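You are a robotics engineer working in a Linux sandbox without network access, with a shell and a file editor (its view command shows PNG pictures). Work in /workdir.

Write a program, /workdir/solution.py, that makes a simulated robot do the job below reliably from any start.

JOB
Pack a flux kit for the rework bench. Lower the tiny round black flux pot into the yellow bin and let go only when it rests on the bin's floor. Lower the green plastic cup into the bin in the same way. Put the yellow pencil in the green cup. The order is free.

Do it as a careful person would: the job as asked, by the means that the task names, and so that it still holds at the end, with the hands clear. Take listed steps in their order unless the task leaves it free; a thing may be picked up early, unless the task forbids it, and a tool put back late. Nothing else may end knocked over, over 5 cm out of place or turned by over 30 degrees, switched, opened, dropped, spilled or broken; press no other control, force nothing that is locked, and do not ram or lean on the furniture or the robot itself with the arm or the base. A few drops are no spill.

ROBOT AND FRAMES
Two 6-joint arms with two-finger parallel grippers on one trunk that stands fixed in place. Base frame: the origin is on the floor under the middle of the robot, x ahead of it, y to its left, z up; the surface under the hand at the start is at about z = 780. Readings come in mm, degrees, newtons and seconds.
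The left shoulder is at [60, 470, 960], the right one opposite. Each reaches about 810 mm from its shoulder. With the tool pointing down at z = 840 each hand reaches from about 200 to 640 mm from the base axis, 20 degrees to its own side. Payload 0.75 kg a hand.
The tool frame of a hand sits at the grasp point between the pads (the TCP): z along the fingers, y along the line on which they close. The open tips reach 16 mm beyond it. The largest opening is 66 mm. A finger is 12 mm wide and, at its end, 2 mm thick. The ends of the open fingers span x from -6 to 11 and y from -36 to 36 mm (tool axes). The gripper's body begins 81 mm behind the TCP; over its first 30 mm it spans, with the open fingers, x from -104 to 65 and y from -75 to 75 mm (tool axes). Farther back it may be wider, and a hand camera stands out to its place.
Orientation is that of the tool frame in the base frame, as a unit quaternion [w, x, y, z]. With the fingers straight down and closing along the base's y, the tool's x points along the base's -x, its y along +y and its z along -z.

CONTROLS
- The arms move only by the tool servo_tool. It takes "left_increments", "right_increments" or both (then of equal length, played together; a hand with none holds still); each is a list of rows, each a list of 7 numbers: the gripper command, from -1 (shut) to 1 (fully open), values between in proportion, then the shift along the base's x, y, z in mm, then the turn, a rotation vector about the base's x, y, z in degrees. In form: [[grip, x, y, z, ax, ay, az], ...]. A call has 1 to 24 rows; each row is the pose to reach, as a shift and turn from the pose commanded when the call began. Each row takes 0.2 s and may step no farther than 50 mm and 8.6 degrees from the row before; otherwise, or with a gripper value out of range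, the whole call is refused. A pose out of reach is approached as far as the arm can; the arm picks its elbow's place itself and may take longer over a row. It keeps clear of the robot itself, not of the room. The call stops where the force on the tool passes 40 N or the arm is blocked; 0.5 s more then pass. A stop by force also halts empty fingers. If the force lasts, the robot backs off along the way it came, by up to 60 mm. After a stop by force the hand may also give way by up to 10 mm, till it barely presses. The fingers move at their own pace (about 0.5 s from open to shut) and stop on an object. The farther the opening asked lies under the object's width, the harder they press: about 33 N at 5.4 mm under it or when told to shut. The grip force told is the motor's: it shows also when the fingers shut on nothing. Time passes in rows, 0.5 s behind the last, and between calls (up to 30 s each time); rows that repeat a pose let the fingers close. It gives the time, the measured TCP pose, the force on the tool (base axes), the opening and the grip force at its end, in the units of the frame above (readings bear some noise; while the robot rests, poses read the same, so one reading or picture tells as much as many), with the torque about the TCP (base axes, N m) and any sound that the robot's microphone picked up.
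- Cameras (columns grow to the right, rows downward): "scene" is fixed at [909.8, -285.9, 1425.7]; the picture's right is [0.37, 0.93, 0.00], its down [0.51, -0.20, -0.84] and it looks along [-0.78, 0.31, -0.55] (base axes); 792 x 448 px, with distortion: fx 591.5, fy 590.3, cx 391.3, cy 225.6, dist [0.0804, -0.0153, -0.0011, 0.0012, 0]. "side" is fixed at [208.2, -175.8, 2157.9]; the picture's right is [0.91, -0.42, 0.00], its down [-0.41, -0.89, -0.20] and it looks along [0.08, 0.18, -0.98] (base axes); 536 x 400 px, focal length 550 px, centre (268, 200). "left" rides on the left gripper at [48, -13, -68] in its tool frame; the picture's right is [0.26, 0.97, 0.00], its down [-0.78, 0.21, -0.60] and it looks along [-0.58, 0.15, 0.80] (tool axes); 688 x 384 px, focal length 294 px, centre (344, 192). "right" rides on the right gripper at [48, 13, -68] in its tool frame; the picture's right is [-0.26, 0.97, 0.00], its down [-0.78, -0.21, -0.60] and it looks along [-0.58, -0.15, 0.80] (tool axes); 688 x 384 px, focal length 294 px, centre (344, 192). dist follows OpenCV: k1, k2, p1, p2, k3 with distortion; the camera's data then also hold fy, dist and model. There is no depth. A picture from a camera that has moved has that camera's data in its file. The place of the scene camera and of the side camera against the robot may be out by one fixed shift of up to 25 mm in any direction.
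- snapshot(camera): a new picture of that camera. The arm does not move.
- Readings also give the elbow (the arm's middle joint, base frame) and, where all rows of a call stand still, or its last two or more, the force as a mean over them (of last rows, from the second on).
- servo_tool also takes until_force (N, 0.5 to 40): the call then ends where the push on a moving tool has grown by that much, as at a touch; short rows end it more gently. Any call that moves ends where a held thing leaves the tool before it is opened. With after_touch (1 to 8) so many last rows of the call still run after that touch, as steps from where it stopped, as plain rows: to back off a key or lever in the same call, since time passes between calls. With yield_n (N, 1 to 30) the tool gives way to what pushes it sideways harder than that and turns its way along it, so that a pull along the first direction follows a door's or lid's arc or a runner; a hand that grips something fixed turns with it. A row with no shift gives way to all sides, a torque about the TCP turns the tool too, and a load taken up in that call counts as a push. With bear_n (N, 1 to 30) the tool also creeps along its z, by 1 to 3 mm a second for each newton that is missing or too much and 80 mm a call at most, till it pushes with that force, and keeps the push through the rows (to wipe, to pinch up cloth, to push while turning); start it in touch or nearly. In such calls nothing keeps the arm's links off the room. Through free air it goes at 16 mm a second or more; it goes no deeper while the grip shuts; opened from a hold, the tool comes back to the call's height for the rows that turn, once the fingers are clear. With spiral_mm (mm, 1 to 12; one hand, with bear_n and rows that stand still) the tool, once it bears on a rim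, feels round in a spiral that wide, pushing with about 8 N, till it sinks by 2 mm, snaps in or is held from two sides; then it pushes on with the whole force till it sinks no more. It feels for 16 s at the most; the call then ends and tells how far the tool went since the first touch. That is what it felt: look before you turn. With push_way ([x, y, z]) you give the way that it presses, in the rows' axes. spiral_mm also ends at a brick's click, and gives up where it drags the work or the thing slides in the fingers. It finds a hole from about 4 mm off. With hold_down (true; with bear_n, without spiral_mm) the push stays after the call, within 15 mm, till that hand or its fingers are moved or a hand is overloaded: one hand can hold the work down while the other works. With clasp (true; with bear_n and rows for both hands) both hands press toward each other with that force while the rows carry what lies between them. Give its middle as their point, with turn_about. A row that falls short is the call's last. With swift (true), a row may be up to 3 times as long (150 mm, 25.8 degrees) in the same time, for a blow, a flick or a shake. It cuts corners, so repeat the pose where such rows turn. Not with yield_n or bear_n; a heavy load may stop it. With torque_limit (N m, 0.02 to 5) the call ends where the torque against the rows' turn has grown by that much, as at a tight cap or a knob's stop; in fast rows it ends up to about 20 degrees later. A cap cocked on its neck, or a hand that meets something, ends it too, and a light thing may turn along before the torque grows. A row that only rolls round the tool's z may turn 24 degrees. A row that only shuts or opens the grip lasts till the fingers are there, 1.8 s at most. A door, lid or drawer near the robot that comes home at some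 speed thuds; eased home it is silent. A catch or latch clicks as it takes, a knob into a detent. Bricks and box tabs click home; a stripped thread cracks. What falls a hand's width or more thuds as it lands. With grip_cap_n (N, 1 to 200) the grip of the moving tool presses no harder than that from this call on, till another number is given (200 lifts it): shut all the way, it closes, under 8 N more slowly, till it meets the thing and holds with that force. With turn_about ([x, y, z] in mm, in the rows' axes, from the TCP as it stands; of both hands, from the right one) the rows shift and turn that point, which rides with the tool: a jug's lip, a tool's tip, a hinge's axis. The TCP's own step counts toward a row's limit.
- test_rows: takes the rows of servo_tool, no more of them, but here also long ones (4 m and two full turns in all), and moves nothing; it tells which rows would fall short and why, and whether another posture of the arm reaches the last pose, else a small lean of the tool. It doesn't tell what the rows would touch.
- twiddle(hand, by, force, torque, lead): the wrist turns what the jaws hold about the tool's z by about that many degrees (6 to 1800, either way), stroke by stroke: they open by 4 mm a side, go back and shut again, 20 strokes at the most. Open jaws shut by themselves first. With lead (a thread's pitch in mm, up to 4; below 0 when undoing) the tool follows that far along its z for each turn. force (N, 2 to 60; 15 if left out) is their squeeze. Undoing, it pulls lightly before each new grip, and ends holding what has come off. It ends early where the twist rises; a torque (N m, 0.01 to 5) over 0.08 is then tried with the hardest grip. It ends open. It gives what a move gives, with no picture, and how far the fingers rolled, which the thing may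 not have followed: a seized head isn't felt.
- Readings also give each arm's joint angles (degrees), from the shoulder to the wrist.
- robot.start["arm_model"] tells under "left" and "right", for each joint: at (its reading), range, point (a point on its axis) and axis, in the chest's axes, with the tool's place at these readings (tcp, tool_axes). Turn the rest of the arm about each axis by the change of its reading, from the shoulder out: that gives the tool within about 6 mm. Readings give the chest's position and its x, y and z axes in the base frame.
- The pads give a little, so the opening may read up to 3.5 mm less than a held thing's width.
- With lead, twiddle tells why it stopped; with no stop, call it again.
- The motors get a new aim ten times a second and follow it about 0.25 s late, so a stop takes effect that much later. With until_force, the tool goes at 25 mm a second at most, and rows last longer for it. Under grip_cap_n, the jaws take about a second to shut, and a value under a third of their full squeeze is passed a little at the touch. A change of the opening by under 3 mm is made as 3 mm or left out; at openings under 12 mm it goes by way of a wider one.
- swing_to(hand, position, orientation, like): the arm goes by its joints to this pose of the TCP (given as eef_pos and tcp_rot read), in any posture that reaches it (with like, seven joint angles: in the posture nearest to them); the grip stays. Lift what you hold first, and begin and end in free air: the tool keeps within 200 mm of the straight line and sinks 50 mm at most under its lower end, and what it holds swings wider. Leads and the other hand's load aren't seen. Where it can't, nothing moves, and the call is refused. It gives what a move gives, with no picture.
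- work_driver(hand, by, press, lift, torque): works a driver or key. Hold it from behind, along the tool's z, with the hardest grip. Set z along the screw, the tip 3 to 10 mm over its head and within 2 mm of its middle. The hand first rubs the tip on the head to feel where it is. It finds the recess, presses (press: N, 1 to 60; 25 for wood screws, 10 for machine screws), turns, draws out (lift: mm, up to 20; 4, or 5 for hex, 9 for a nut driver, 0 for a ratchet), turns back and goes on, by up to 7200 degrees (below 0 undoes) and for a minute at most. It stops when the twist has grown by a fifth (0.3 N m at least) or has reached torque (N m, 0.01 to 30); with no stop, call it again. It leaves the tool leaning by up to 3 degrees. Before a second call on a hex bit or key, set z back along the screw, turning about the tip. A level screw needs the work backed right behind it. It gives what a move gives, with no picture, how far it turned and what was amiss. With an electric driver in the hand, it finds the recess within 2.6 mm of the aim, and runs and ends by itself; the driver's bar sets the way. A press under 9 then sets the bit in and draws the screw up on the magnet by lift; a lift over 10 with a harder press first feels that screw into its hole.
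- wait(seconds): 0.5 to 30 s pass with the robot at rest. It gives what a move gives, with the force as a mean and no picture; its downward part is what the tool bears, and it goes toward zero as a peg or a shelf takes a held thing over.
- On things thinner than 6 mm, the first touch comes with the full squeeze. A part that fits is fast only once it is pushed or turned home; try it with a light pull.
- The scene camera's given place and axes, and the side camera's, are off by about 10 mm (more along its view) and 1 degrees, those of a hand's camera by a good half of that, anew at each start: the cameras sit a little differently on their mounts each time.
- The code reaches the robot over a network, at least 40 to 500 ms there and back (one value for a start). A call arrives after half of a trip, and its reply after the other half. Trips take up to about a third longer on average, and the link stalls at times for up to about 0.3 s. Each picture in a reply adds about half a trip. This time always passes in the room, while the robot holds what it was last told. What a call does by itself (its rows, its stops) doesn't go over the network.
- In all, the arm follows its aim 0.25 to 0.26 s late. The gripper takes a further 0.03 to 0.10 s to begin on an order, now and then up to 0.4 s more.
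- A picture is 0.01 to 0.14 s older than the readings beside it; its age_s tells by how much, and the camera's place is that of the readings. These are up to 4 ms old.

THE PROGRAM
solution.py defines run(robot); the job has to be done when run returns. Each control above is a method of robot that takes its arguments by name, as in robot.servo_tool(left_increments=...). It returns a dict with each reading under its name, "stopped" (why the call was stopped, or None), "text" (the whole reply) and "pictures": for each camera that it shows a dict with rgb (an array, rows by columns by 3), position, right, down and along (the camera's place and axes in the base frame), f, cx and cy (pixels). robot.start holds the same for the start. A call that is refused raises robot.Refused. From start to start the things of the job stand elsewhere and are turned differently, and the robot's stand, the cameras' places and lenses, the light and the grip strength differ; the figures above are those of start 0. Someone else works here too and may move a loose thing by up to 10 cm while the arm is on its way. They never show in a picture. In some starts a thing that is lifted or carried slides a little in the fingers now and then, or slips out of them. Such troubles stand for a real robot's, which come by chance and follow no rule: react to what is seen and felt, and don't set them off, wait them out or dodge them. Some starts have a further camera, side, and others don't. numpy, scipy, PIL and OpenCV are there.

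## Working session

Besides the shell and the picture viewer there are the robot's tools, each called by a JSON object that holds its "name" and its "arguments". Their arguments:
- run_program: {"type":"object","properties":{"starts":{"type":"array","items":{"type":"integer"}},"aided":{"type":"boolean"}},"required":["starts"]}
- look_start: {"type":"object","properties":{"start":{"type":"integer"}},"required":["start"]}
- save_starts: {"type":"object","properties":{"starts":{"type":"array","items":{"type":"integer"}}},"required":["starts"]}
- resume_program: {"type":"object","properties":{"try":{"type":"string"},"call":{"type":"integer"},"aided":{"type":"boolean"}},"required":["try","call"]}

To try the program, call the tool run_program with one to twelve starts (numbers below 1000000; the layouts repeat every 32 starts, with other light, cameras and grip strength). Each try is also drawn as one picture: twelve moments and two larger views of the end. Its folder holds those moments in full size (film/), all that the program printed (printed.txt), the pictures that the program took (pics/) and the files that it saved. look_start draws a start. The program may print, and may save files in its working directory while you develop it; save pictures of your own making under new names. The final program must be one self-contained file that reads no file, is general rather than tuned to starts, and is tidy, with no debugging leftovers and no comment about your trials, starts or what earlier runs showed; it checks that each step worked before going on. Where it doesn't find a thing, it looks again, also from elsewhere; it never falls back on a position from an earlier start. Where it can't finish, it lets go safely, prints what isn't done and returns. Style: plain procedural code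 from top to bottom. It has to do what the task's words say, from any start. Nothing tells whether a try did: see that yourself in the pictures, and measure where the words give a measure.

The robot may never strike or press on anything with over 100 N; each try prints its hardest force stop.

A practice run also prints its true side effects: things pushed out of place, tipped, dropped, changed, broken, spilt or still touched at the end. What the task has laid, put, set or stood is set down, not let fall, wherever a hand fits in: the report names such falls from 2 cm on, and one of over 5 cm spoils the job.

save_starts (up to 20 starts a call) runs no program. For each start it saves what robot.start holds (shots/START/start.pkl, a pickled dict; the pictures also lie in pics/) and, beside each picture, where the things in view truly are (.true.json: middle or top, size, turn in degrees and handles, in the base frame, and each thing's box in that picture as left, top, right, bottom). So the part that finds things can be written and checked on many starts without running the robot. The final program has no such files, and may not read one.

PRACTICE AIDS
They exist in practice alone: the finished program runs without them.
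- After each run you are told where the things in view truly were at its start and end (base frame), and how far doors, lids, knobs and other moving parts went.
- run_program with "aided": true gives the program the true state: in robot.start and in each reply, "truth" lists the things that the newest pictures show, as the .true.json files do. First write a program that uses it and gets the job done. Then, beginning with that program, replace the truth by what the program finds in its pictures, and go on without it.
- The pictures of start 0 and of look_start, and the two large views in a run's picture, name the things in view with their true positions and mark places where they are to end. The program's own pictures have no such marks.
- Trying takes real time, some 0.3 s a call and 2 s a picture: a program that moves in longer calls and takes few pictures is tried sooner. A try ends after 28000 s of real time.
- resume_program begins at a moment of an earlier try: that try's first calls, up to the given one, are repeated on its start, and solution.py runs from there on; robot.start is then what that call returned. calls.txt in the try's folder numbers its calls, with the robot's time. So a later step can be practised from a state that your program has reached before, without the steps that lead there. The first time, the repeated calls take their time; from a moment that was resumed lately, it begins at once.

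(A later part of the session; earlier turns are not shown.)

```bash
cd /workdir && ls && ls runs 2>/dev/null | tail -5; python ev.py '021_*' | cut -c1-200
```

```text
a.txt
b.txt
ba.py
ba2.py
bak
build.sh
cal0.pkl
calA.pkl
calB.pkl
camerr.py
col.pkl
dev.py
devtail.py
e1.py
e2.py
e3.py
e4.py
e5.py
e6.py
e7.py
e8.py
ed.py
ev.py
exptail.py
exptail2.py
exptail3.py
fing.pkl
fit1.py
fit2.py
fit3.py
fit4.py
fit5.py
geo.py
head.py
held.pkl
held2.pkl
kin.py
lag.py
mont.py
pics
runs
shots
show.py
solution.py
src
start0
summ.py
t1.py
t10.py
t11.py
t12.py
t13.py
t14.py
t15.py
t16.py
t17.py
t18.py
t19.py
t2.py
t20.py
t21.py
t22.py
t23.py
t24.py
t25.py
t25b.py
t26.py
t27.py
t28.py
t29.py
t3.py
t30.py
t31.py
t32.py
t33.py
t34.py
t35.py
t36.py
t37.py
t38.py
t39.py
t4.py
t40.py
t41.py
t42.py
t43.py
t44.py
t45.py
t46.py
t47.py
t5.py
t6.py
t7.py
t8.py
t9.py
td.py
tl.py
tr.py
v
w0.pkl
w1.pkl
w12.pkl
w14.pkl
w16.pkl
w18.pkl
w2.pkl
w5.pkl
w6.pkl
w9.pkl
021_start71
021_start72
021_start73
021_start74
021_start82
021_start64
  65 FAIL check_bin ['right'] 
  67 bin_has_moved None
  105 pack_pot/set_down/travel: pot in hand [27.  9. 10.]->[ 16. -26.  13.] tilt 1->3 gap 18.8
  106 pack_pot/set_down/travel: pot in hand [ 16. -26.  13.]->[-18. -13.  22.] tilt 3->2 gap 18.8
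  133 pack_pot/set_down/let_go/rise: pot [388, -64, 793]->[386, -68, 793] yaw 86->87 tilt 0->0
  200 pack_pencil/move_pencil/set_down/let_go/rise: pencil [280, 333, 784]->[276, 335, 784] yaw -115->-115 tilt 0->60
  239 pack_pencil/put_in_cup/approach/travel: pencil in hand [-2. -2. 25.]->[15. -6. 48.] tilt 29->70 gap 5.9
  295 pack_cup/set_down/travel: cup in hand [40. 16. 37.]->[23. 65. 48.] tilt 1->4 gap 3.2
  296 pack_cup/set_down/travel: cup in hand [23. 65. 48.]->[-9. 61. 55.] tilt 4->3 gap 3.2
  309 FAIL lower ['left'] 
  310 pack_cup/set_down/lower: pot [386, -68, 793]->[386, -67, 797] yaw 87->87 tilt 0->2
  310 pack_cup/set_down/lower: bin [364, -55, 843]->[365, -52, 846] yaw 159->159 tilt 0->2
  310 pack_cup/set_down/lower: cup in hand [-11.  64.  53.]->[-11.  68.  49.] tilt 4->9 gap 4.6
  311 pack_cup/set_down/travel/rise: pot [386, -67, 797]->[386, -66, 793] yaw 87->87 tilt 2->0
  311 pack_cup/set_down/travel/rise: bin [365, -52, 846]->[364, -53, 843] yaw 159->159 tilt 2->0
  311 pack_cup/set_down/travel/rise: cup in hand [-11.  68.  49.]->[-10.  61.  54.] tilt 9->4 gap 3.2
  313 pack_cup/set_down/travel: cup in hand [-11.  61.  54.]->[ 8. 70. 46.] tilt 2->2 gap 3.2
  329 FAIL lower ['left'] 
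  329 pack_cup/set_down/lower: cup in hand [ 9. 72. 46.]->[11. 74. 42.] tilt 1->5 gap 4.0
  330 pack_cup/set_down/travel/rise: cup in hand [11. 74. 42.]->[10. 71. 47.] tilt 5->1 gap 3.2
  332 pack_cup/set_down/travel: cup in hand [ 9. 72. 47.]->[45. 54. 35.] tilt 3->3 gap 3.2
  346 FAIL lower ['left'] 
  349 pack_cup/set_down/travel: cup in hand [47. 54. 35.]->[-15.  55.  57.] tilt 1->6 gap 3.0
  363 FAIL lower ['left'] 
  363 pack_cup/set_down/lower: pot [386, -65, 793]->[386, -65, 796] yaw 87->87 tilt 0->1
  363 pack_cup/set_down/lower: bin [364, -53, 843]->[365, -51, 845] yaw 159->159 tilt 0->1
  364 pack_cup/set_down/travel/rise: pot [386, -65, 796]->[387, -63, 793] yaw 87->87 tilt 1->0
  364 pack_cup/set_down/travel/rise: cup in hand [-20.  60.  53.]->[-17.  56.  56.] tilt 8->6 gap 2.7
021_start65
  213 pack_cup/take/rise: cup in hand [ 23. -26.  42.]->[ 17. -27.  47.] tilt 3->6 gap 3.8
021_start66
021_start67
  79 pack_pot/take/lower: pot [320, -306, 789]->[378, -336, 789] yaw 156->153 tilt 0->0
  80 pack_pot/take/lower: pot [378, -336, 789]->[399, -346, 789] yaw 153->153 tilt 0->0
021_start68
  72 pack_pot/take/approach/lower: pot [361, -214, 789]->[360, -222, 789] yaw 133->133 tilt 0->0
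  73 pack_pot/take/approach/look: pot [360, -222, 789]->[353, -275, 789] yaw 133->129 tilt 0->0
  75 FAIL fit_edges ['pot', 'view20'] 
  118 pack_pot/set_down/lower: pot in hand [ 1. -1. 17.]->[ 3. -0. 22.] tilt 1->1 gap 18.7
  175 pack_pencil/take/rise: pencil in hand [-16.  -0.  36.]->[-13.  -2.  38.] tilt 0->7 gap 6.6
  225 pack_cup/take/set_gap: cup in hand [30. 26. 37.]->[30. 30. 34.] tilt 2->7 gap 5.5
  226 pack_cup/take/rise: cup in hand [30. 30. 34.]->[24. 30. 45.] tilt 7->13 gap 2.7
  227 cup SHIFTED
021_start69
  69 pack_pot/take/approach/lower: pot [456, -379, 789]->[453, -327, 789] yaw -22->-22 tilt 0->0
  70 pack_pot/take/approach/lower: pot [453, -327, 789]->[452, -315, 789] yaw -22->-22 tilt 0->0
  73 FAIL fit_edges ['pot', 'view20'] 
  75 FAIL look_for ['pot'] 
  104 pack_pot/take/set_gap: pot [452, -315, 789]->[449, -318, 789] yaw -22->-21 tilt 0->0
021_start70
021_start71
  77 pack_pot/take/approach/lower: pot [454, -302, 789]->[514, -331, 789] yaw -141->-142 tilt 0->0
  80 FAIL fit_edges ['pot', 'view22'] 
  139 pack_pot/set_down/let_go/rise: pot [439, -105, 793]->[438, -108, 793] yaw -72->-71 tilt 0->0
  238 pack_cup/take/rise: cup in hand [ 34. -28.  33.]->[ 32. -33.  49.] tilt 2->6 gap 3.1
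  240 cup SHIFTED
  244 pack_cup/set_down/travel: cup in hand [ 33. -33.  49.]->[ 41. -25.  55.] tilt 9->5 gap 1.8
  245 cup SHIFTED
021_start72
  80 pack_pot/take/lower: pot [388, -273, 789]->[436, -338, 789] yaw 138->141 tilt 0->0
  352 pack_cup/set_down/let_go/set_gap: cup [445, -44, 839]->[436, -43, 838] yaw 102->122 tilt 6->2
021_start73
  85 pack_pot/take/set_gap: pot [336, -320, 789]->[338, -318, 789] yaw -13->-12 tilt 0->0
021_start74
021_start82
  188 pack_pencil/move_pencil/set_down/let_go/rise: pencil [550, 197, 784]->[546, 198, 784] yaw -80->-80 tilt 0->0
```

```bash
cd /workdir && wc -l src/*.py && cat src/a_core.py src/b_cam.py
```

```text
  117 src/a_core.py
  163 src/b_cam.py
  319 src/c_see.py
  266 src/d_plan.py
  167 src/e_move.py
  305 src/f_job.py
 1337 total
"""Pack a flux kit: flux pot and green cup into the yellow bin, pencil into the cup.

Units are mm and degrees, in the base frame. A pose is a pair (rotation matrix, position).
"""
import itertools

import cv2
import numpy as np
from scipy.ndimage import map_coordinates, percentile_filter
from scipy.optimize import least_squares, minimize
from scipy.spatial.transform import Rotation

HANDS = ("right", "left")
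JOINTS = [0, 1, 3, 4, 5, 6]          # the six real joints among the seven that are read
UP = np.array([0.0, 0.0, 1.0])
TABLE = 780.0
MAX_GAP = 66.0
NOTHING = np.zeros((0, 3))

arms = {}     # per hand: link lengths, limits, calibration, last grip command, points of what it holds
state = {}    # the robot and its latest reply
world = {}    # where the things were last seen


# ---------------------------------------------------------------- kinematics

def turn(axis, degrees):
    """Rotation matrices about the x, y or z axis; degrees may be an array."""
    vector = np.radians(np.asarray(degrees, float))[..., None] * np.eye(3)["xyz".index(axis)]
    return Rotation.from_rotvec(vector.reshape(-1, 3)).as_matrix().reshape(vector.shape + (3,))


def facing(yaw, pitch=0.0, roll=0.0):
    """Tool orientation: fingers down, leaning back by pitch about the closing line, turned by yaw."""
    return turn("z", yaw) @ turn("y", pitch) @ turn("x", roll) @ np.diag([-1.0, 1.0, -1.0])


def unit(vector):
    return vector / np.linalg.norm(vector, axis=-1, keepdims=True)


def heading(degrees):
    return turn("z", degrees)[..., 0]


def read_arm(start, hand):
    model = start["arm_model"][hand]
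    point = np.array(model["point"])
    upper = point[3] - point[1]
    return {"sign": model["axis"][0][2],
            "shoulder": point[1] + np.round(start["chest position"]),
            "upper": np.linalg.norm(upper),
            "bend": np.degrees(np.arccos(unit(upper)[2])) - model["at"][1],
            "fore": np.linalg.norm(point[5] - point[3]),
            "hand": np.linalg.norm(model["tcp"] - point[5]),
            "limits": np.array(model["range"])[JOINTS],
            "offsets": np.zeros(6), "mount": np.zeros(6), "grip": 1.0, "holds": None, "load": NOTHING}


def forward(hand, joints):
    """Tool poses for joint angles."""
    arm, q = arms[hand], np.moveaxis(np.asarray(joints, float), -1, 0)
    plane = turn("z", arm["sign"] * q[0])
    upper = plane @ turn("y", q[1] + arm["bend"])
    fore = plane @ turn("y", q[1] + q[2] - 90)
    tool = fore @ turn("x", arm["sign"] * q[3]) @ turn("y", q[4]) @ turn("x", arm["sign"] * q[5]) @ turn("y", 90)
    return tool, (arm["shoulder"] + arm["upper"] * upper[..., 2] + arm["fore"] * fore[..., 0]
                  + arm["hand"] * tool[..., 2])


def inverse(hand, rotation, position):
    """Joint angles for tool poses, and the room left to the limits of joints and reach."""
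    arm = arms[hand]
    wrist = position - arm["hand"] * rotation[..., 2] - arm["shoulder"]
    span, a, b = np.linalg.norm(wrist, axis=-1), arm["upper"], arm["fore"]
    azimuth = np.degrees(np.arctan2(wrist[..., 1], wrist[..., 0]))
    lean = np.degrees(np.arccos(wrist[..., 2] / span)
                      - np.arccos(np.clip((a * a + span ** 2 - b * b) / (2 * a * span), -1, 1)))
    fold = np.degrees(np.arccos(np.clip((span ** 2 - a * a - b * b) / (2 * a * b), -1, 1)))
    fore = turn("z", azimuth) @ turn("y", lean + fold - 90)
    m = np.swapaxes(fore, -1, -2) @ rotation @ turn("y", -90)
    joints = np.stack([arm["sign"] * azimuth, lean - arm["bend"], fold + arm["bend"],
                       arm["sign"] * np.degrees(np.arctan2(m[..., 1, 0], -m[..., 2, 0])),
                       np.degrees(np.arccos(np.clip(m[..., 0, 0], -1, 1))),
                       arm["sign"] * np.degrees(np.arctan2(m[..., 0, 1], m[..., 0, 2]))], -1)
    read = joints - arm["offsets"]
    room = np.minimum(read - arm["limits"][:, 0], arm["limits"][:, 1] - read).min(-1)
    return joints, np.minimum.reduce([room, joints[..., 4] - 15, (a + b - span) / 2])


def corrected(hand, joints, rotation, position, offsets):
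    """Poses reckoned from the motors, moved to where the joints' zero offsets truly put them."""
    told_rotation, told_position = forward(hand, joints)
    true_rotation, true_position = forward(hand, joints + offsets)
    change = true_rotation @ np.swapaxes(told_rotation, -1, -2)
    return change @ rotation, true_position + np.einsum("...ij,...j->...i", change, position - told_position)


def read_joints(hand):
    return np.array(state["reply"][hand + "_joint angles"])[JOINTS]


def read_pose(hand):
    w, x, y, z = state["reply"][hand + "_tcp_rot"]
    return Rotation.from_quat([x, y, z, w]).as_matrix(), np.array(state["reply"][hand + "_eef_pos"])


def tool_pose(hand):
    return corrected(hand, read_joints(hand), *read_pose(hand), arms[hand]["offsets"])


def finger_gap(hand):
    return state["reply"][hand + "_finger_gap"]


def other_hand(hand):
    return HANDS[hand == "right"]


# ---------------------------------------------------------------- hand cameras and self-calibration

# Cross-sections of a finger: z along the tool, its span in x, inner and outer face from the pad plane.
FINGER = np.array([[16, -2, 8.5, 0, 2], [10, -4, 10, 0, 4], [3, -6.5, 11.5, 0.5, 7], [-3, -8.5, 13, 1, 9.5],
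                   [-10, -11, 15, 1, 13], [-18, -15, 18, 1, 18], [-26, -20, 22, 2, 23], [-34, -24, 26, 2, 27],
                   [-46, -29, 29, 3, 29], [-60, -25, 25, 3, 28], [-72, -20, 20, 3, 27]])
# Points on the outline of a fingertip as its camera sees it: x, distance from the pad plane, z.
TIP_OUTLINE = np.array([[x, -0.25, 16] for x in (0.3, 3.3, 6.3)]
                       + [[-1.73 - 0.324 * k, -0.25 + 0.085 * k, 16 - k] for k in (2, 6, 10, 14)]
                       + [[8.28 + 0.217 * k, 0.89 + 0.39 * k, 16 - k] for k in (2, 6, 10, 14)])


def finger_corners(gap, side):
    return np.array([[x, side * (gap / 2 + y), z] for z, x0, x1, y0, y1 in FINGER
                     for x in (x0, x1) for y in (y0, y1)])


def seated(rotation, position, mount):
    return rotation @ Rotation.from_rotvec(mount[:3], degrees=True).as_matrix(), position + rotation @ mount[3:]


def camera_pose(view, calibration=None):
    """True pose of the camera of a view; its columns are the picture's right, down and along."""
    arm = arms[view["hand"]]
    offsets, mount = calibration or (arm["offsets"], arm["mount"])
    return seated(*corrected(view["hand"], view["joints"], *view["told"], offsets), mount)


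def project(view, points):
    """Pixels of base-frame points, and their depths."""
    rotation, position = view["pose"]
    local = (points - position) @ rotation
    return local[..., :2] / np.maximum(local[..., 2:], 5.0) * view["f"] + view["centre"], local[..., 2]


def sample(image, pixels, mode="nearest"):
    return map_coordinates(image, np.moveaxis(pixels, -1, 0)[::-1], order=1, mode=mode)


def outline_mask(view, points, grow=0):
    """Pixels covered by the convex hull of base-frame points."""
    mask = np.zeros(view["rgb"].shape[:2], np.uint8)
    pixels, depth = project(view, points)
    if (depth > 5).any():
        hull = cv2.convexHull(np.round(np.clip(pixels, -6000, 6000) * 8).astype(np.int32))
        cv2.fillConvexPoly(mask, hull, 1, shift=3)
    if grow:
        mask = cv2.dilate(mask, cv2.getStructuringElement(cv2.MORPH_ELLIPSE, (2 * grow + 1,) * 2))
    return mask > 0


def place_view(view, margin=7):
    """Works out where a view was taken from and which of its pixels the fingers leave free."""
    hand = view["hand"]
    view["pose"] = camera_pose(view)
    view["tool"] = rotation, position = corrected(hand, view["joints"], *view["read"], arms[hand]["offsets"])
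    left, right = (outline_mask(view, position + finger_corners(view["gap"], side) @ rotation.T, margin)
                   for side in (-1, 1))
    view["free"] = ~(left | right)


def make_view(hand, picture):
    view = {"hand": hand, "rgb": np.asarray(picture["rgb"], np.uint8), "f": picture["f"],
            "centre": np.array([picture["cx"], picture["cy"]]) - 0.5,
            "told": (np.array([picture["right"], picture["down"], picture["along"]]).T,
                     np.array(picture["position"])),
            "joints": read_joints(hand), "read": read_pose(hand), "gap": finger_gap(hand)}
    place_view(view)
    return view


def match_views(group):
    """Rows of (view, other view, x, y, other x, other y): sight lines to one spot, in camera axes."""
    sift, matcher = cv2.SIFT_create(1500, contrastThreshold=0.012), cv2.BFMatcher()
    spots = []
    for view in group:
        free = cv2.erode(view["free"].astype(np.uint8), np.ones((25, 25), np.uint8))
        keys, notes = sift.detectAndCompute(cv2.cvtColor(view["rgb"], cv2.COLOR_RGB2GRAY), free)
        pixels = np.array([key.pt for key in keys]).reshape(-1, 2) - 0.25
        spots.append(((pixels - view["centre"]) / view["f"], notes))
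    rows = [np.zeros((0, 6))]
    for (i, (here, notes)), (j, (there, others)) in itertools.combinations(enumerate(spots), 2):
        if min(len(here), len(there)) < 12:
            continue
        pairs = np.array([(best.queryIdx, best.trainIdx) for best, second in matcher.knnMatch(notes, others, k=2)
                          if best.distance < 0.75 * second.distance])
        if len(pairs) < 12:
            continue
        a, b = here[pairs[:, 0]], there[pairs[:, 1]]
        _, fits = cv2.findEssentialMat(a, b, np.eye(3), cv2.RANSAC, 0.999, 1.2 / group[i]["f"])
        if fits is not None and fits.sum() >= 10:
            rows.append(np.c_[np.tile([i, j], (len(a), 1)), a, b][fits.ravel() > 0])
    return np.vstack(rows)


def finger_outline(group):
    """Signed distance in pixels from the outline of the fingers, which are dark in all views."""
    red = np.percentile([view["rgb"][..., 0] for view in group], 70, axis=0)
    dark = (red < np.percentile(red, [25, 60]).mean()).astype(np.uint8)
    outside, inside = (cv2.distanceTransform(mask, cv2.DIST_L2, 5) for mask in (1 - dark, dark))
    return cv2.GaussianBlur(outside - inside, (0, 0), 0.8)


def softened(errors, scale):
    """Errors whose squares grow only slowly beyond the scale, so that outliers count little."""
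    return np.sign(errors) * scale * np.sqrt(np.log1p((errors / scale) ** 2))


def calibrate(views):
    """Fits the joints' zero offsets and the cameras' seats so that the sight lines of all views meet,
    meet on the table where they show it, and the fingertips appear where they are seen.
    Returns the number of matches that bear this out."""
    groups = [[view for view in views if view["hand"] == hand] for hand in HANDS]
    matches = match_views(groups[0] + groups[1])
    if len(matches) < 60:
        return 0
    which = matches[:, :2].astype(int).T
    sights = unit(np.stack([np.c_[matches[:, k:k + 2], np.ones(len(matches))] for k in (2, 4)]))
    stacks = [{"hand": hand, "joints": np.array([view["joints"] for view in group]),
               "told": [np.array([view["told"][k] for view in group]) for k in (0, 1)]}
              for hand, group in zip(HANDS, groups)]
    outlines = [finger_outline(group) for group in groups]
    spread = np.r_[np.tile([2, 0.5, 0.5, 3, 3, 3, 0.4, 0.4, 0.4, 5, 5, 5], 2), 0.5]

    def misses(x):
        poses = [camera_pose(stack, (y[:6], y[6:])) for stack, y in zip(stacks, x[:24].reshape(2, 12))]
        rotation, position = (np.concatenate(part) for part in zip(*poses))
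        (a, b), (p, q) = np.einsum("knij,knj->kni", rotation[which], sights), position[which]
        normal = np.cross(a, b)
        square = np.maximum((normal ** 2).sum(1), 1e-6)
        s, t = ((np.cross(q - p, d) * normal).sum(1) / square for d in (b, a))
        pixel = np.maximum(np.hypot(s, t), 150.0) / views[0]["f"]
        height = (p + s[:, None] * a + q + t[:, None] * b)[:, 2] / 2 - TABLE - x[24]
        return ((q - p) * normal).sum(1) / np.sqrt(square) / pixel, height, np.sqrt(square) / pixel

    def tip_misses(view, outline, mount):
        tips = np.vstack([(TIP_OUTLINE + [0, view["gap"] / 2, 0]) * [1, side, 1] for side in (-1, 1)])
        seat = dict(view, pose=seated(*view["told"], mount))
        return sample(outline, project(seat, view["read"][1] + tips @ view["read"][0].T)[0])

    def residuals(x, flat, scale):
        miss, height, weight = misses(x)
        tips = [tip_misses(group[0], outline, y[6:])
                for group, outline, y in zip(groups, outlines, x[:24].reshape(2, 12))]
        return np.r_[softened(np.r_[miss, (height * weight)[flat]], scale),
                     2 * softened(np.concatenate(tips), 2 * scale), 2 * x / spread]

    x, flat = np.zeros(25), np.zeros(len(matches), bool)
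    for scale, band in ((8, 0), (2, 0), (0.8, 8), (0.6, 3), (0.6, 2), (0.6, 0)):
        x = least_squares(residuals, x, args=(flat, scale), x_scale=spread, ftol=1e-5, max_nfev=25).x
        miss, height, weight = misses(x)
        near = (abs(miss) < 1.5) & (weight > 0.1)
        if band and near.any():
            levels = np.arange(-band, band + 0.1, 0.5) if band > 3 else np.zeros(1)
            level = max(levels, key=lambda z: (abs(height[near] - z) < 2.0).sum())
            flat = near & (abs(height - level) < min(band, 3))
    for hand, y in zip(HANDS, x[:24].reshape(2, 12)):
        arms[hand]["offsets"], arms[hand]["mount"] = y[:6], y[6:]
    for view in views:
        place_view(view)
    return int((abs(miss) < 1).sum())
```

```bash
cd /workdir && cat src/c_see.py src/d_plan.py
```

```text
# ---------------------------------------------------------------- the things and how they are found

# Walls of the bin in its own frame (x0, x1, y0, y1, z0, z1); its low front lies towards -y.
BIN_BOXES = np.array([[-73.5, 73.5, -116, 116, 0, 3], [-73.5, -70, -116, 116, 0, 125], [70, 73.5, -116, 116, 0, 125],
                      [-73.5, 73.5, 112, 116, 0, 125], [-73.5, 73.5, 100, 116, 110, 125],
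                      [-73.5, 73.5, -116, -112, 0, 65], [-73.5, -60, -116, -112, 0, 125],
                      [60, 73.5, -116, -112, 0, 125]], float)
BIN_FLOOR = TABLE + 4
CUP_HEIGHT, CUP_TOP, CUP_FOOT, CUP_FLOOR = 105.0, 34.8, 25.3, 3.0
POT_HEIGHT, POT_RADIUS = 18.0, 10.5
PENCIL_LENGTH, PENCIL_RADIUS = 83.0, 3.7
MAP = np.array([[150.0, -640.0], [760.0, 640.0]])     # the part of the table that the hands work over
PALE = 4.8                # log brightness that paper and mats pass, and the pot does not


def circle(radius, z, count=24):
    return radius * heading(np.arange(count) * 360 / count) + z * UP


SHAPES = {"bin": [np.array(list(itertools.product(*box.reshape(3, 2)))) for box in BIN_BOXES],
          "cup": [np.vstack([circle(CUP_FOOT, 0), circle(CUP_TOP, CUP_HEIGHT, 40)])],
          "pot": [np.vstack([circle(POT_RADIUS - 0.8, 0), circle(POT_RADIUS, POT_HEIGHT)])],
          "pencil": [np.vstack([circle(radius, x, 6) for radius, x in ((PENCIL_RADIUS, -PENCIL_LENGTH / 2),
                               (PENCIL_RADIUS, PENCIL_LENGTH / 2 - 7), (1.5, PENCIL_LENGTH / 2))])[:, ::-1]
                     + PENCIL_RADIUS * UP]}


def placed(points, place):
    """Points of a thing's own frame in the base frame; a place is (x, y, z of its foot, yaw)."""
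    return points @ turn("z", place[3]).T + place[:3]


def local(points, place):
    return (points - place[:3]) @ turn("z", place[3])


def tints(view):
    """Per pixel, how much it looks like each thing: for the bin and the cup from -1 (no) to 1 (yes)."""
    if "tints" not in view:
        red, green, blue = np.moveaxis(cv2.GaussianBlur(view["rgb"].astype(np.float32), (0, 0), 0.7), -1, 0)
        ruddy, sunny = np.log((red + 4) / (green + 4)), np.log((green + 4) / (blue + 4))
        cup = np.clip(np.minimum.reduce([(np.where(red < 50, 0.25, 0.12) * sunny - ruddy) / 0.15, (sunny + 0.05) / 0.1,
                                         (120 - green) / 20, (90 - red) / 20]), -1, 1)
        cup[(cup < 0) & (red < 30)] *= 0.2
        yellow = np.minimum.reduce([(sunny - 1.95 * ruddy - 0.27) / 0.15, (ruddy + 0.15) / 0.1, (red - 40) / 10])
        warm, light = np.log((red + 20) / (blue + 20)), np.log(green + 12)
        view["tints"] = {"bin": np.clip(yellow, -1, 1) * (cup < 0), "cup": cup, "warm": warm, "light": light,
                         "ground": np.maximum(warm, np.minimum(3 * (light - PALE), 0.7)),      # wood, bin, paper or mat
                         "yellow": np.log(np.maximum(green - blue, 0) + 12)}
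    return view["tints"]


def over_bin(points):
    return (abs(local(points, world["bin"])[..., :2]) < (70, 112)).all(-1)


def unhidden(view, level):
    """The pixels of a view in which neither the fingers nor the bin or the cup cover what lies at a level."""
    free = view["free"].copy()
    for name in {"bin", "cup"} & set(world):
        for part in SHAPES[name]:
            if TABLE + part[:, 2].max() > level:
                free &= ~outline_mask(view, placed(part, world[name]), 3)
    return free


def table_grid(low, high, z, pitch):
    x, y = np.meshgrid(np.arange(low[0], high[0], pitch), np.arange(low[1], high[1], pitch), indexing="ij")
    return np.dstack([x, y, np.full(x.shape, z)])


def laid_flat(view, image, free, grid):
    """An image as seen from straight above on a grid, and a weight: 0 where unseen, more where seen from near."""
    pixels, depth = project(view, grid)
    pixels = pixels.astype(np.float32)
    seen = cv2.remap(free.astype(np.float32), pixels, None, cv2.INTER_LINEAR) > 0.99
    sight = view["pose"][1] - grid
    distance = np.linalg.norm(sight, axis=-1)
    weight = seen * (depth > 20) * np.clip(sight[..., 2] / distance, 0, 1) ** 2 * 250 / np.maximum(distance, 150)
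    return cv2.remap(image, pixels, None, cv2.INTER_LINEAR, borderMode=cv2.BORDER_REPLICATE), weight


def blur(image, sigma):
    return cv2.GaussianBlur(image.astype(np.float32), (0, 0), sigma)


def coverage(name, place, scenes):
    """How much of a thing's colour its outline at a place takes in, and how much of that outline is in sight."""
    parts = [placed(part, place) for part in SHAPES[name]]
    found = seen = 0.0
    for view, tint, free in scenes:
        mask = np.zeros(tint.shape, np.uint8)
        for part in parts:
            mask |= outline_mask(view, part)
        found += cv2.mean(tint, mask)[0] * cv2.countNonZero(mask)
        seen += cv2.countNonZero(mask & free)
    return found, seen


def scene_of(name, view):
    """A view with a thing's tint in it; the pot and the pencil are told from what lies round their last place."""
    tint, free = tints(view), view["free"]
    if name in ("bin", "cup"):
        image, free = tint[name], free & ((tint["bin"] <= 0) | (name == "bin"))
    else:
        near = outline_mask(view, placed(SHAPES[name][0], world[name]), 45) & free
        near = near if near.any() else free
        if name == "pot":
            image = 2 - 4 * tint["warm"] / max(np.percentile(tint["warm"][near], 75), 0.25)
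            image = np.minimum(image, (np.percentile(tint["light"][near], 75) + 0.5 - tint["light"]) / 0.2)
        else:
            image = (tint["yellow"] - np.median(tint["yellow"][near]) - 0.3) / 0.15
    return view, (np.clip(image, -1, 1) * free).astype(np.float32), free.astype(np.uint8)


def fit_outline(name, place, scenes, step):
    """Moves a place until the thing's outline covers its colour best in all views."""
    free = [0, 1, 3] if name in ("bin", "pencil") else [0, 1]

    def shifted(x):
        return place + x @ np.eye(4)[free]

    simplex = np.vstack([np.zeros(len(free)), step * np.diag([1, 1, 0.5][:len(free)])])
    best = minimize(lambda x: -coverage(name, shifted(x), scenes)[0], simplex[0], method="Nelder-Mead",
                    options={"initial_simplex": simplex, "xatol": step / 30, "fatol": np.inf, "maxfev": 150})
    return shifted(best.x)


def find_vessel(name, group, low, high):
    """The place of the bin or the cup within a rectangle of the table, or None."""
    scenes = [scene_of(name, view) for view in group]
    size = {"bin": 40.0, "cup": 10.0}[name]
    total, weights = 0.0, 0.2
    for height in (30, 60, 90):
        grid = table_grid(np.array(low) - 3 * size, np.array(high) + 3 * size, TABLE + height, 4.0)
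        for view, tint, free in scenes:
            flat, weight = laid_flat(view, tint, free, grid)
            total, weights = total + flat * weight, weights + weight
    votes = blur(total / weights, size / 4)
    x, y = grid[np.unravel_index(votes.argmax(), votes.shape)][:2]
    seeds = [np.array([x, y, TABLE, yaw]) for yaw in (range(0, 360, 45) if name == "bin" else [0])]
    if name in world:
        seeds.append(np.r_[world[name][:2], TABLE, world[name][3]])
    fits = [fit_outline(name, seed, scenes, 15 + size / 4) for seed in seeds]
    place = fit_outline(name, max(fits, key=lambda fit: coverage(name, fit, scenes)[0]), scenes, 4.0)
    found, seen = coverage(name, place, scenes)
    return place if seen > 1500 and found > 0.3 * seen else None


def silhouette(view, points):
    """Spots along the outline of a convex thing in a view, and the directions across it in the picture."""
    pixels = project(view, points)[0]
    corners = cv2.convexHull(pixels.astype(np.float32), returnPoints=False).ravel()
    spots, across = [], []
    for a, b in zip(corners, np.roll(corners, 1)):
        side = pixels[b] - pixels[a]
        count = int(min(np.linalg.norm(side), 600) / 3) + 1
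        spots.append(points[a] + (np.arange(count)[:, None] + 0.5) / count * (points[b] - points[a]))
        across.append(np.tile(unit(side[::-1] * [1, -1]), (count, 1)))
    return np.vstack(spots), np.vstack(across)


def edge_strength(view, spots, across, width):
    """How sharply the colour changes across outlines, from 0 to 1."""
    pixels = project(view, spots)[0]
    light, warm = (sample(image, pixels + width * across) - sample(image, pixels - width * across)
                   for image in (tints(view)["light"], tints(view)["warm"]))
    seen = sample(view["free"].astype(np.float32), pixels, "constant")
    return (np.tanh(np.hypot(light, 2 * warm) / 0.4) * seen).sum(-1) / (seen.sum(-1) + 10)


def fit_edges(name, place, view):
    """Shifts a place by up to a centimetre so that the thing's outline lies on the edges in a close view.
    Returns None where no sharp outline with the thing's colour in it is there."""
    for step, reach, width in ((1.0, 10, 3.0), (0.3, 5, 1.5)):
        spots, across = silhouette(view, placed(SHAPES[name][0], place))
        shifts = step * np.array(list(itertools.product(*[range(-reach, reach + 1)] * 2, [0])))
        strength = edge_strength(view, spots + shifts[:, None], across, width)
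        place = place + np.r_[shifts[strength.argmax()], 0]
    found, seen = coverage(name, place, [scene_of(name, view)])
    return place if strength.max() > 0.45 and found > -0.2 * seen else None


def fit_held_cup(near, afar, load):
    """The points of a held cup in the tool frame, turned and slid so that it lies on the edges in the views of the
    hand that holds it and of the other hand. The latter view may be out by a small shift."""
    rotation, position = near["tool"]
    likely = np.array([4, 10, 4, 5, 1.5, 5, 4, 4, 4])       # it turns most easily about the closing line
    random, fits = np.random.default_rng(0), []

    def moved(points, x):
        return points @ Rotation.from_rotvec(-x[..., :3], degrees=True).as_matrix() + x[..., None, 3:6]

    def strength(view, mean, x, width):
        shape = position + moved(load, mean) @ rotation.T
        spots, across = silhouette(view, shape)
        if view is near:
            spots, across = (np.vstack(part)[::2] for part in zip((spots, across), silhouette(view, shape[24:])))
        spots = Rotation.from_rotvec(-mean[:3], degrees=True).apply((spots - position) @ rotation - mean[3:6])
        spots = position + moved(spots, x) @ rotation.T + (view is afar) * x[:, None, 6:]
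        return edge_strength(view, spots, across, width)

    for pivot in (-15, 0, 15):
        mean, spread = pivot * np.eye(9)[1], np.diag(likely ** 2)
        for width in (10, 8, 6, 5, 4, 3, 2, 2):
            x = random.multivariate_normal(mean, spread, 600)
            scores = (strength(near, mean, x, width) + strength(afar, mean, x, 0.7 + 0.35 * width)
                      - 0.003 * ((x / likely) ** 2).sum(1))
            best = x[np.argsort(scores)[-30:]]
            mean, spread = best.mean(0), 1.6 * np.cov(best.T)
        fits.append((scores.max(), mean))
    score, x = max(fits, key=lambda fit: fit[0])
    return moved(load, x) if score > 1.25 else load


def bin_has_moved(view):
    """Whether much more yellow lies within the bin's outline at another place than at its last one."""
    scenes = [(view, np.maximum(tint, 0), free) for _, tint, free in [scene_of("bin", view)]]
    before = coverage("bin", world["bin"], scenes)[0]
    after = coverage("bin", fit_outline("bin", world["bin"], scenes, 30.0), scenes)[0]
    return after > state["alarm"] * before + 50


def pencil_in_cup(view):
    """Whether something of the pencil's colour, which is orange in the cup's shade, shows within the cup's rim."""
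    opening = outline_mask(view, placed(circle(CUP_TOP - 4, CUP_HEIGHT), world["cup"])) & view["free"]
    red, green, blue = np.log(blur(view["rgb"], 1.0)[opening] + 10).T
    return opening.any() and np.percentile(red - green - 0.2 * (green - blue), 98) > 0.03


def standing_out(tint, rank, group, grid, level):
    """Top views of how a tint differs from its percentile nearby, of that percentile, and of the views' weight."""
    total, around, weights = 0.0, 0.0, 1e-3
    for view in group:
        flat, weight = laid_flat(view, tints(view)[tint], unhidden(view, level), grid)
        weight *= (level == TABLE) | over_bin(grid)
        coarse, seen = flat[3::7, 3::7], weight[3::7, 3::7] > 0
        if seen.any():
            filled = np.where(seen, coarse, blur(coarse * seen, 4) / np.maximum(blur(seen, 4), 1e-4))
            ground = cv2.resize(percentile_filter(filled, rank, size=11), flat.shape[::-1])
            total, around, weights = total + (flat - ground) * weight, around + ground * weight, weights + weight
    return tuple(np.broadcast_to(image, grid.shape[:2]) for image in (total / weights, around / weights, weights))


def blobs(image, level, grid):
    """For each patch above a level: its middle, the direction, length and width of its extent, and its mask."""
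    count, labels, stats, _ = cv2.connectedComponentsWithStats((image > level).astype(np.uint8))
    for label in range(1, count):
        if 120 < stats[label, cv2.CC_STAT_AREA] < 1500:
            points = grid[labels == label][:, :2]
            middle = points.mean(0)
            axes = np.linalg.svd(points - middle, full_matrices=False)[2]
            low, high = np.percentile((points - middle) @ axes.T, [0.5, 99.5], axis=0)
            yield middle + (low[0] + high[0]) / 2 * axes[0], axes[0], *(high - low + 1), labels == label


def find_pot(group, low, high, level):
    """The place of the pot: a small, dark, colourless spot on the table's wood or on the bin's floor.
    On paper or a mat it takes three views, in which it comes out round, to tell it from other dark spots."""
    grid = table_grid(low, high, level + POT_HEIGHT / 2, 1.0)
    tint, longest = ("ground", 32) if len(group) > 2 else ("warm", 40)
    warm, around, weights = standing_out(tint, 70, group, grid, level)
    light = standing_out("light", 50, group, grid, level)[0]
    if level == TABLE:
        spot = np.clip(-warm / np.maximum(around, 0.25), -1, 1)
    else:
        spot = np.clip(2 * np.minimum(-light, 0.9 - warm - around), 0, 1)
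    best, place = 0.3, None
    for middle, _, length, width, mask in blobs(blur(spot, 1.0), 0.4, grid):
        distance = np.linalg.norm(grid[..., :2] - middle, axis=-1)
        ring = (distance > 19) & (distance < 26) & (weights > 0.05)
        if 16 < width < 27 and length < longest and ring.sum() > 450 and light[mask].mean() < 0.05:
            score = (spot[distance < 8].mean() - np.percentile(abs(spot[ring]), 65) - 0.01 * (length - width)
                     - 3 * max(0.4 - around[ring].mean(), 0) * (level == TABLE))
            if score > best:
                best, place = score, np.r_[middle, level, 0]
    return place


def find_pencil(group, low, high):
    """The place of the pencil, a light yellow stripe of its size; the yaw leads from its blunt end to its point."""
    grid = table_grid(low, high, TABLE + PENCIL_RADIUS, 1.0)
< truncated lines 285-313 >
...= cv2.morphologyEx(other.astype(np.uint8), cv2.MORPH_CLOSE, np.ones((3, 3), np.uint8))
    other = cv2.medianBlur(other, 3)
    state["clutter"] = []
    for height, core in ((22, 1), (62, 9)):
        mask = cv2.erode(other, np.ones((core, core), np.uint8))
        outside, inside = (cv2.distanceTransform(part, cv2.DIST_L2, 5) for part in (1 - mask, mask))
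        state["clutter"].append((TABLE + height, 4 * np.clip(outside - inside, -50, 50)))


# ---------------------------------------------------------------- choosing poses

SAFE = TABLE + 160        # whatever stays above this clears all things on the near part of the table
OPEN = {"pot": 46.0, "pencil": 34.0, "cup": 36.0}       # finger gaps for going round each thing
LOOSE = {"pot": 36.0, "pencil": 15.0, "cup": 24.0}      # and for letting it go
PAD_X = 3.2               # middle of the pads along the tool's x
# Boxes of the gripper's body in the tool frame: rail, its top plate, motor, camera housing and its lower corner.
BODY = [(-17, 17, -75, 75, -97, -70), (-30, 30, -35, 35, -97, -90), (-40, 12, -16, 16, -130, -84),
        (-113, -62, -22, 22, -137, -113), (-108, -92, -22, 22, -113, -94)]


def hand_points(hand, gap):
    """Points on the fingers, and points on the rest of the hand, in the tool frame."""
    body = [np.array(list(itertools.product(*(np.linspace(a, b, int((b - a) / 30) + 2)
                                              for a, b in np.reshape(box, (3, 2)))))) for box in BODY]
    ball = unit(np.array([p for p in itertools.product((-1.0, 0, 1), repeat=3) if any(p)]))
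    body.append([53, 14 if hand == "right" else -14, -77] + 14 * ball)
    body += [circle(42, z, 10) for z in (-130, -170, -210, -240)]
    return np.vstack([finger_corners(gap, side) for side in (-1, 1)]), np.vstack(body)


def beside_or_above(sideways, upward):
    """Distance from an upright prism, given the distances from its outline and from its top."""
    return np.hypot(np.maximum(sideways, 0), np.maximum(upward, 0)) + np.minimum(np.maximum(sideways, upward), 0)


def clearance(points, into=(), around=("bin", "cup")):
    """Distance of points from the robot's stand and from the things that they are to go into or around.
    All of these count as solid from their top down, so the way straight up from a clear point is clear too."""
    x, y, z = np.moveaxis(points, -1, 0)
    gaps = [beside_or_above(x - 195, z - 840), beside_or_above(np.hypot(x - 60, abs(y) - 470) - 100, z - 1020)]
    for name in {*into, *around} & set(world):
        u, v, w = np.moveaxis(local(points, world[name]), -1, 0)
        if name == "bin":
            sideways = (np.minimum.reduce([70 - abs(u), v + 112, 100 - v]) if name in into
                        else beside_or_above(abs(u) - 75, abs(v) - 118))
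            gaps.append(beside_or_above(sideways, w - 125))
        elif name == "cup":
            inner = np.interp(w, [0, CUP_HEIGHT], [CUP_FOOT, CUP_TOP]) - 2.3
            gaps.append(beside_or_above(inner - np.hypot(u, v) if name in into else np.hypot(u, v) - CUP_TOP,
                                        w - CUP_HEIGHT))
        else:
            gaps.append(beside_or_above(np.hypot(u, v) - POT_RADIUS, w - POT_HEIGHT))
    return np.minimum.reduce(gaps)


def clutter_clearance(points):
    cells = ((points[..., :2] - MAP[0]) / 4)[..., ::-1]
    return np.minimum.reduce([beside_or_above(sample(image, cells), points[..., 2] - top)
                              for top, image in state["clutter"]])


def raised(rotations, positions, points):
    """Poses lifted as far as needed for the given tool-frame points to stay above the safe height."""
    lowest = positions[..., 2] + (rotations[..., 2, :] @ points.T).min(-1)
    return positions + np.maximum(SAFE - lowest, 0)[..., None] * UP


def within_reach(hand, rotations, positions):
    """Poses drawn in towards the shoulder, at the same height, where the arm would be nearly straight."""
    arm = arms[hand]
    wrist = positions - arm["hand"] * rotations[..., 2] - arm["shoulder"]
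    most = np.sqrt(np.maximum((arm["upper"] + arm["fore"] - 16) ** 2 - wrist[..., 2:] ** 2, 0))
    level = wrist * [1, 1, 0]
    return positions - unit(level) * np.maximum(np.linalg.norm(level, axis=-1, keepdims=True) - most, 0)


def rate_poses(hand, rotations, positions, gap, load=NOTHING, carried=NOTHING, wanted=18.0, **obstacles):
    """Scores poses by their clearance, up to the wanted one, and by the arm's room to its limits.
    Poses that touch something, or that the arm can't reach from above, score minus infinity."""
    fingers, body = hand_points(hand, gap)
    points = np.vstack([body, fingers, load])
    above = raised(rotations, positions, np.vstack([points, carried]))
    drawn_in = within_reach(hand, rotations, above)
    room = np.minimum(inverse(hand, rotations, positions)[1],
                      inverse(hand, rotations, drawn_in)[1] + 6 - 0.2 * np.linalg.norm(above - drawn_in, axis=1))
    scores = np.full(len(room), -np.inf)
    fit = np.flatnonzero(room > 8)
    for some in np.array_split(fit, len(fit) // 1000 + 1):
        spots = positions[some, None] + points @ np.swapaxes(rotations[some], 1, 2)
        free = np.minimum(clearance(spots, **obstacles).min(1), 2 * (spots[:, :len(body), 2].min(1) - TABLE - 4))
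        scores[some] = np.where(free > 0.2 * wanted, 20 * np.minimum(free / wanted, 1) + 0.01 * free
                                + 0.5 * np.minimum(room[some], 14) + 0.02 * room[some], -np.inf)
        if not obstacles.get("into"):
            scores[some] += 0.8 * np.minimum(clutter_clearance(spots).min(1) - 14, 0)
    return scores


def combinations(*ranges):
    return [axis.ravel() for axis in np.meshgrid(*ranges, indexing="ij")]


def best_of(hand, rotations, positions, scores):
    """The best of the scored poses as a plan (score, rotation, position), but none that proved to be blocked."""
    for blocked_hand, rotation, position in state["blocked"]:
        alike = (np.linalg.norm(positions - position, axis=1) < 25) & ((rotations * rotation).sum((1, 2)) > 2.9)
        scores = np.where(alike & (blocked_hand == hand), -np.inf, scores)
    best = scores.argmax()
    return scores[best], rotations[best], positions[best]


def pinch_point(rotations, height, tip_gap):
    """The point on the pads' middle line that is at a height over the table when the tips are tip_gap over it."""
    up = rotations[..., 2, :]
    corner = np.minimum(up[..., 0] * FINGER[0, 1], up[..., 0] * FINGER[0, 2]) + up[..., 2] * FINGER[0, 0]
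    depth = (corner + height - tip_gap - up[..., 0] * PAD_X) / up[..., 2]
    return np.stack([np.full(depth.shape, PAD_X), np.zeros(depth.shape), depth], -1)


def tcp_for(rotations, point, target):
    """Where the TCP has to be for a point of the tool frame to lie on a target."""
    return target - np.einsum("...ij,...j->...i", rotations, np.broadcast_to(point, rotations.shape[:-1]))


def in_bin(name):
    return name in world and over_bin(world[name][:3])


def bin_round(name):
    """What a hand has to go into to get at a thing."""
    return ("bin",) if in_bin(name) else ()


def free_spots(near, count, around):
    """The spots of the table next to a point that have room to put something down on for a while.
    They keep farther from the table's edge than any of the things has been seen."""
    x, y = combinations(np.arange(min(place[0] for place in world.values()) + 30, 560, 20), np.arange(-440, 441, 20))
    spots = np.c_[x, y, np.full(len(x), TABLE)]
    crowded = np.minimum(clearance(spots, around=around), clutter_clearance(spots)) < 55
    return spots[np.lexsort([np.linalg.norm(spots - near, axis=1), crowded])[:count]]


def pot_pinch(yaw, pitch, feet):
    rotations = facing(yaw, pitch)
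    return rotations, tcp_for(rotations, pinch_point(rotations, 14, 8.5), feet + 14 * UP)


def plan_pot_pick(hand, pitch):
    poses = pot_pinch(np.arange(0, 360, 5), pitch, world["pot"][:3])
    return best_of(hand, *poses, rate_poses(hand, *poses, OPEN["pot"], into=bin_round("pot")))


def plan_pot_set(hand, pitch):
    """Where to set the pot down in the bin: away from where the cup will best go."""
    yaw, u, v = combinations(np.arange(0, 360, 10), np.arange(-48, 49, 4.0), np.arange(-36, 25, 10.0))
    feet = placed(np.c_[u, v, np.full(len(u), BIN_FLOOR - TABLE)], world["bin"])
    poses = pot_pinch(world["bin"][3] + yaw, pitch, feet)
    scores = rate_poses(hand, *poses, OPEN["pot"], into=("bin",))
    return best_of(hand, *poses, scores + 0.01 * (np.linalg.norm(feet - arms["left"]["shoulder"], axis=1) - 650))


def pencil_pinch(way, pitch, spots, roll=0.0):
    """Poses with the tips on the table at spots under the pencil, the hand leaning back from the given way."""
    rotations = turn("z", way + 180 * (pitch > 0)) @ turn("x", roll) @ facing(0, pitch)
    corner = np.stack(np.broadcast_arrays(np.interp(pitch, [-15, 15], FINGER[0, [2, 1]]), 0, FINGER[0, 0]), -1)
    return rotations, tcp_for(rotations, corner, spots)


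def plan_pencil_pick(hand):
    """A grip near one end with the hand leaning along the pencil, so that it can be stood nearly upright.
    The more the hand leans, and the nearer the end it holds, the deeper the pencil reaches into the cup."""
    by_point, pitch = combinations([0, 1], [-50, -45, -40, 35, 40])
    way = world["pencil"][3] + 180 * by_point
    spots = world["pencil"][:3] - heading(way) * (PENCIL_LENGTH / 2 - 10 - 2 * by_point)[:, None]
    poses = pencil_pinch(way, pitch, spots)
    scores = rate_poses(hand, *poses, OPEN["pencil"], wanted=14)
    return best_of(hand, *poses, scores + 0.4 * (abs(pitch) - 50) - 3 * by_point)


def plan_pencil_move(hand):
    """Plans to take the pencil in whatever way there is room for, and to lay it where the leaning grip has room."""
    spots = free_spots(world["pencil"][:3], 60, ("bin", "cup", "pot"))
    ways, spot = combinations(np.arange(0, 360, 20), np.arange(len(spots)))
    spots = spots[spot]
    later = (rate_poses(hand, *pencil_pinch(ways, -50, spots - 32 * heading(ways)), OPEN["pencil"])
             - 0.01 * np.linalg.norm(spots - world["pencil"][:3], axis=1))
    flip, pitch, roll, along = combinations([0, 180], range(-45, 31, 15), range(-16, 17, 8), range(-26, 27, 13))
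    way = world["pencil"][3]
    takes = pencil_pinch(way + flip, pitch, world["pencil"][:3] + along[:, None] * heading(way), roll)
    awkward = 0.05 * abs(pitch) + 0.1 * abs(along) + 0.3 * abs(roll)
    take = best_of(hand, *takes, rate_poses(hand, *takes, OPEN["pencil"], wanted=14) - awkward)
    k = np.linalg.norm(takes[1] - take[2], axis=1).argmin()
    lays = pencil_pinch(ways + flip[k], pitch[k], spots + along[k] * heading(ways), roll[k])
    lay = best_of(hand, *lays, (rate_poses(hand, *lays, OPEN["pencil"]) + later) / 2)
    return min(take[0], lay[0]), take, lay


def pencil_load(ends):
    return np.vstack([end + circle(PENCIL_RADIUS, 0, 6) for end in ends])


def plan_pencil_set(hand, ends):
    """A pose that stands the pencil, whose ends are given in the tool frame, as deep in the cup as the fingers fit."""
    yaw, lean, aside, drop = combinations(np.arange(0, 360, 15), [12, 16, 20, 24, 28], [10, 14, 18, 22],
                                          np.arange(2, 30, 3.0))
    span = ends[1] - ends[0]
    side = np.sign(-span[0])
    rotations = facing(yaw, np.degrees(np.arctan2(-span[0], span[2])) - side * lean)
    ahead = side * (np.linalg.norm(span) * np.sin(np.radians(lean)) - aside)
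    spots = world["cup"][:3] + heading(yaw) * ahead[:, None] + (CUP_FLOOR + drop)[:, None] * UP
    positions = tcp_for(rotations, ends[1], spots)
    scores = rate_poses(hand, rotations, positions, LOOSE["pencil"], pencil_load(ends), wanted=6,
                        into=("cup", *bin_round("cup")))
    return best_of(hand, rotations, positions, scores - 0.8 * drop)


def rim_pinch(pitch, side):
    """The cup's points in the tool frame when the fingers pinch its wall squarely, just under the rim."""
    slope = np.degrees(np.arctan2(CUP_TOP - CUP_FOOT, CUP_HEIGHT))
    rotation = turn("x", -side * slope) @ facing(0, pitch)
    spot = np.array([0, side * (CUP_TOP - 2.3), CUP_HEIGHT - 10])
    return (SHAPES["cup"][0] - tcp_for(rotation, pinch_point(rotation, 12, 0), spot)) @ rotation


def stood(load, yaw, feet):
    """Poses that stand a cup, given by its points in the tool frame, upright on the feet."""
    foot = load[:24].mean(0)
    axis = unit(load[24:].mean(0) - foot)
    ahead = unit(np.cross([0, 1, 0], axis))
    rotations = turn("z", yaw) @ np.array([ahead, np.cross(axis, ahead), axis])
    return rotations, tcp_for(rotations, foot, feet)


def plan_cup_pick(hand, load):
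    poses = stood(load, np.arange(0, 360, 10), world["cup"][:3])
    return best_of(hand, *poses, rate_poses(hand, *poses, OPEN["cup"], carried=load, into=bin_round("cup"),
                                            around=("bin",)))


def plan_cup_set(hand, load):
    yaw, u, v = combinations(np.arange(0, 360, 15), np.arange(-20, 21, 10.0), np.arange(-60, 51, 10.0))
    feet = placed(np.c_[u, v, np.full(len(u), BIN_FLOOR - TABLE)], world["bin"])
    poses = stood(load, yaw, feet)
    scores = rate_poses(hand, *poses, LOOSE["cup"], load, wanted=24, into=("bin",), around=("pot",))
    if in_bin("pot"):
        scores[np.linalg.norm(feet - world["pot"][:3], axis=1) < CUP_FOOT + POT_RADIUS] = -np.inf
    return best_of(hand, *poses, scores)


def plan_cup_move(hand, load):
    """Where to stand the cup on the table so that the other hand can take it from there too."""
    shoulder = arms[other_hand(hand)]["shoulder"]
    spots = free_spots(shoulder, 400, ("bin", "pot"))
    yaw, spot = combinations(np.arange(0, 360, 30), np.arange(len(spots)))
    poses = stood(load, yaw, spots[spot])
    scores = rate_poses(hand, *poses, OPEN["cup"], load, wanted=28, around=("bin",))
    return best_of(hand, *poses, scores - 0.1 * np.maximum(np.linalg.norm(spots - shoulder, axis=1)[spot] - 540, 0))


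def plan_look(hand, target, earlier):
    """A pose from which the hand's camera sees a spot from above, from another side than in the earlier views."""
    yaw, pitch = combinations(np.arange(0, 360, 15), [-30, -15, 0, 15])
    rotations = facing(yaw, pitch)
    camera = np.array([48.0, 13 if hand == "right" else -13, -68])
    sight = rotations @ unit(np.array([-0.3, -0.008 * camera[1], 1.0]))
    eyes = target - sight * ((SAFE + 110 + 25 * (len(earlier) % 3) - target[2]) / -sight[:, 2])[:, None]
    positions = tcp_for(rotations, camera, eyes)
    scores = rate_poses(hand, rotations, positions, MAX_GAP) - 25 * (1 + sight[:, 2])
    if (abs(local(target, world["bin"])[:2]) > (75, 118)).any():
        ray = target - sight[:, None] * np.linspace(25, 160, 10)[:, None]
        scores += 0.5 * np.minimum(clearance(ray, around=("bin",)).min(1) - 25, 0)
    for view in earlier:
        scores -= 8 * np.maximum(rotations[:, :2, 0] @ view["tool"][0][:2, 0], 0)
    return best_of(hand, rotations, positions, scores)
```

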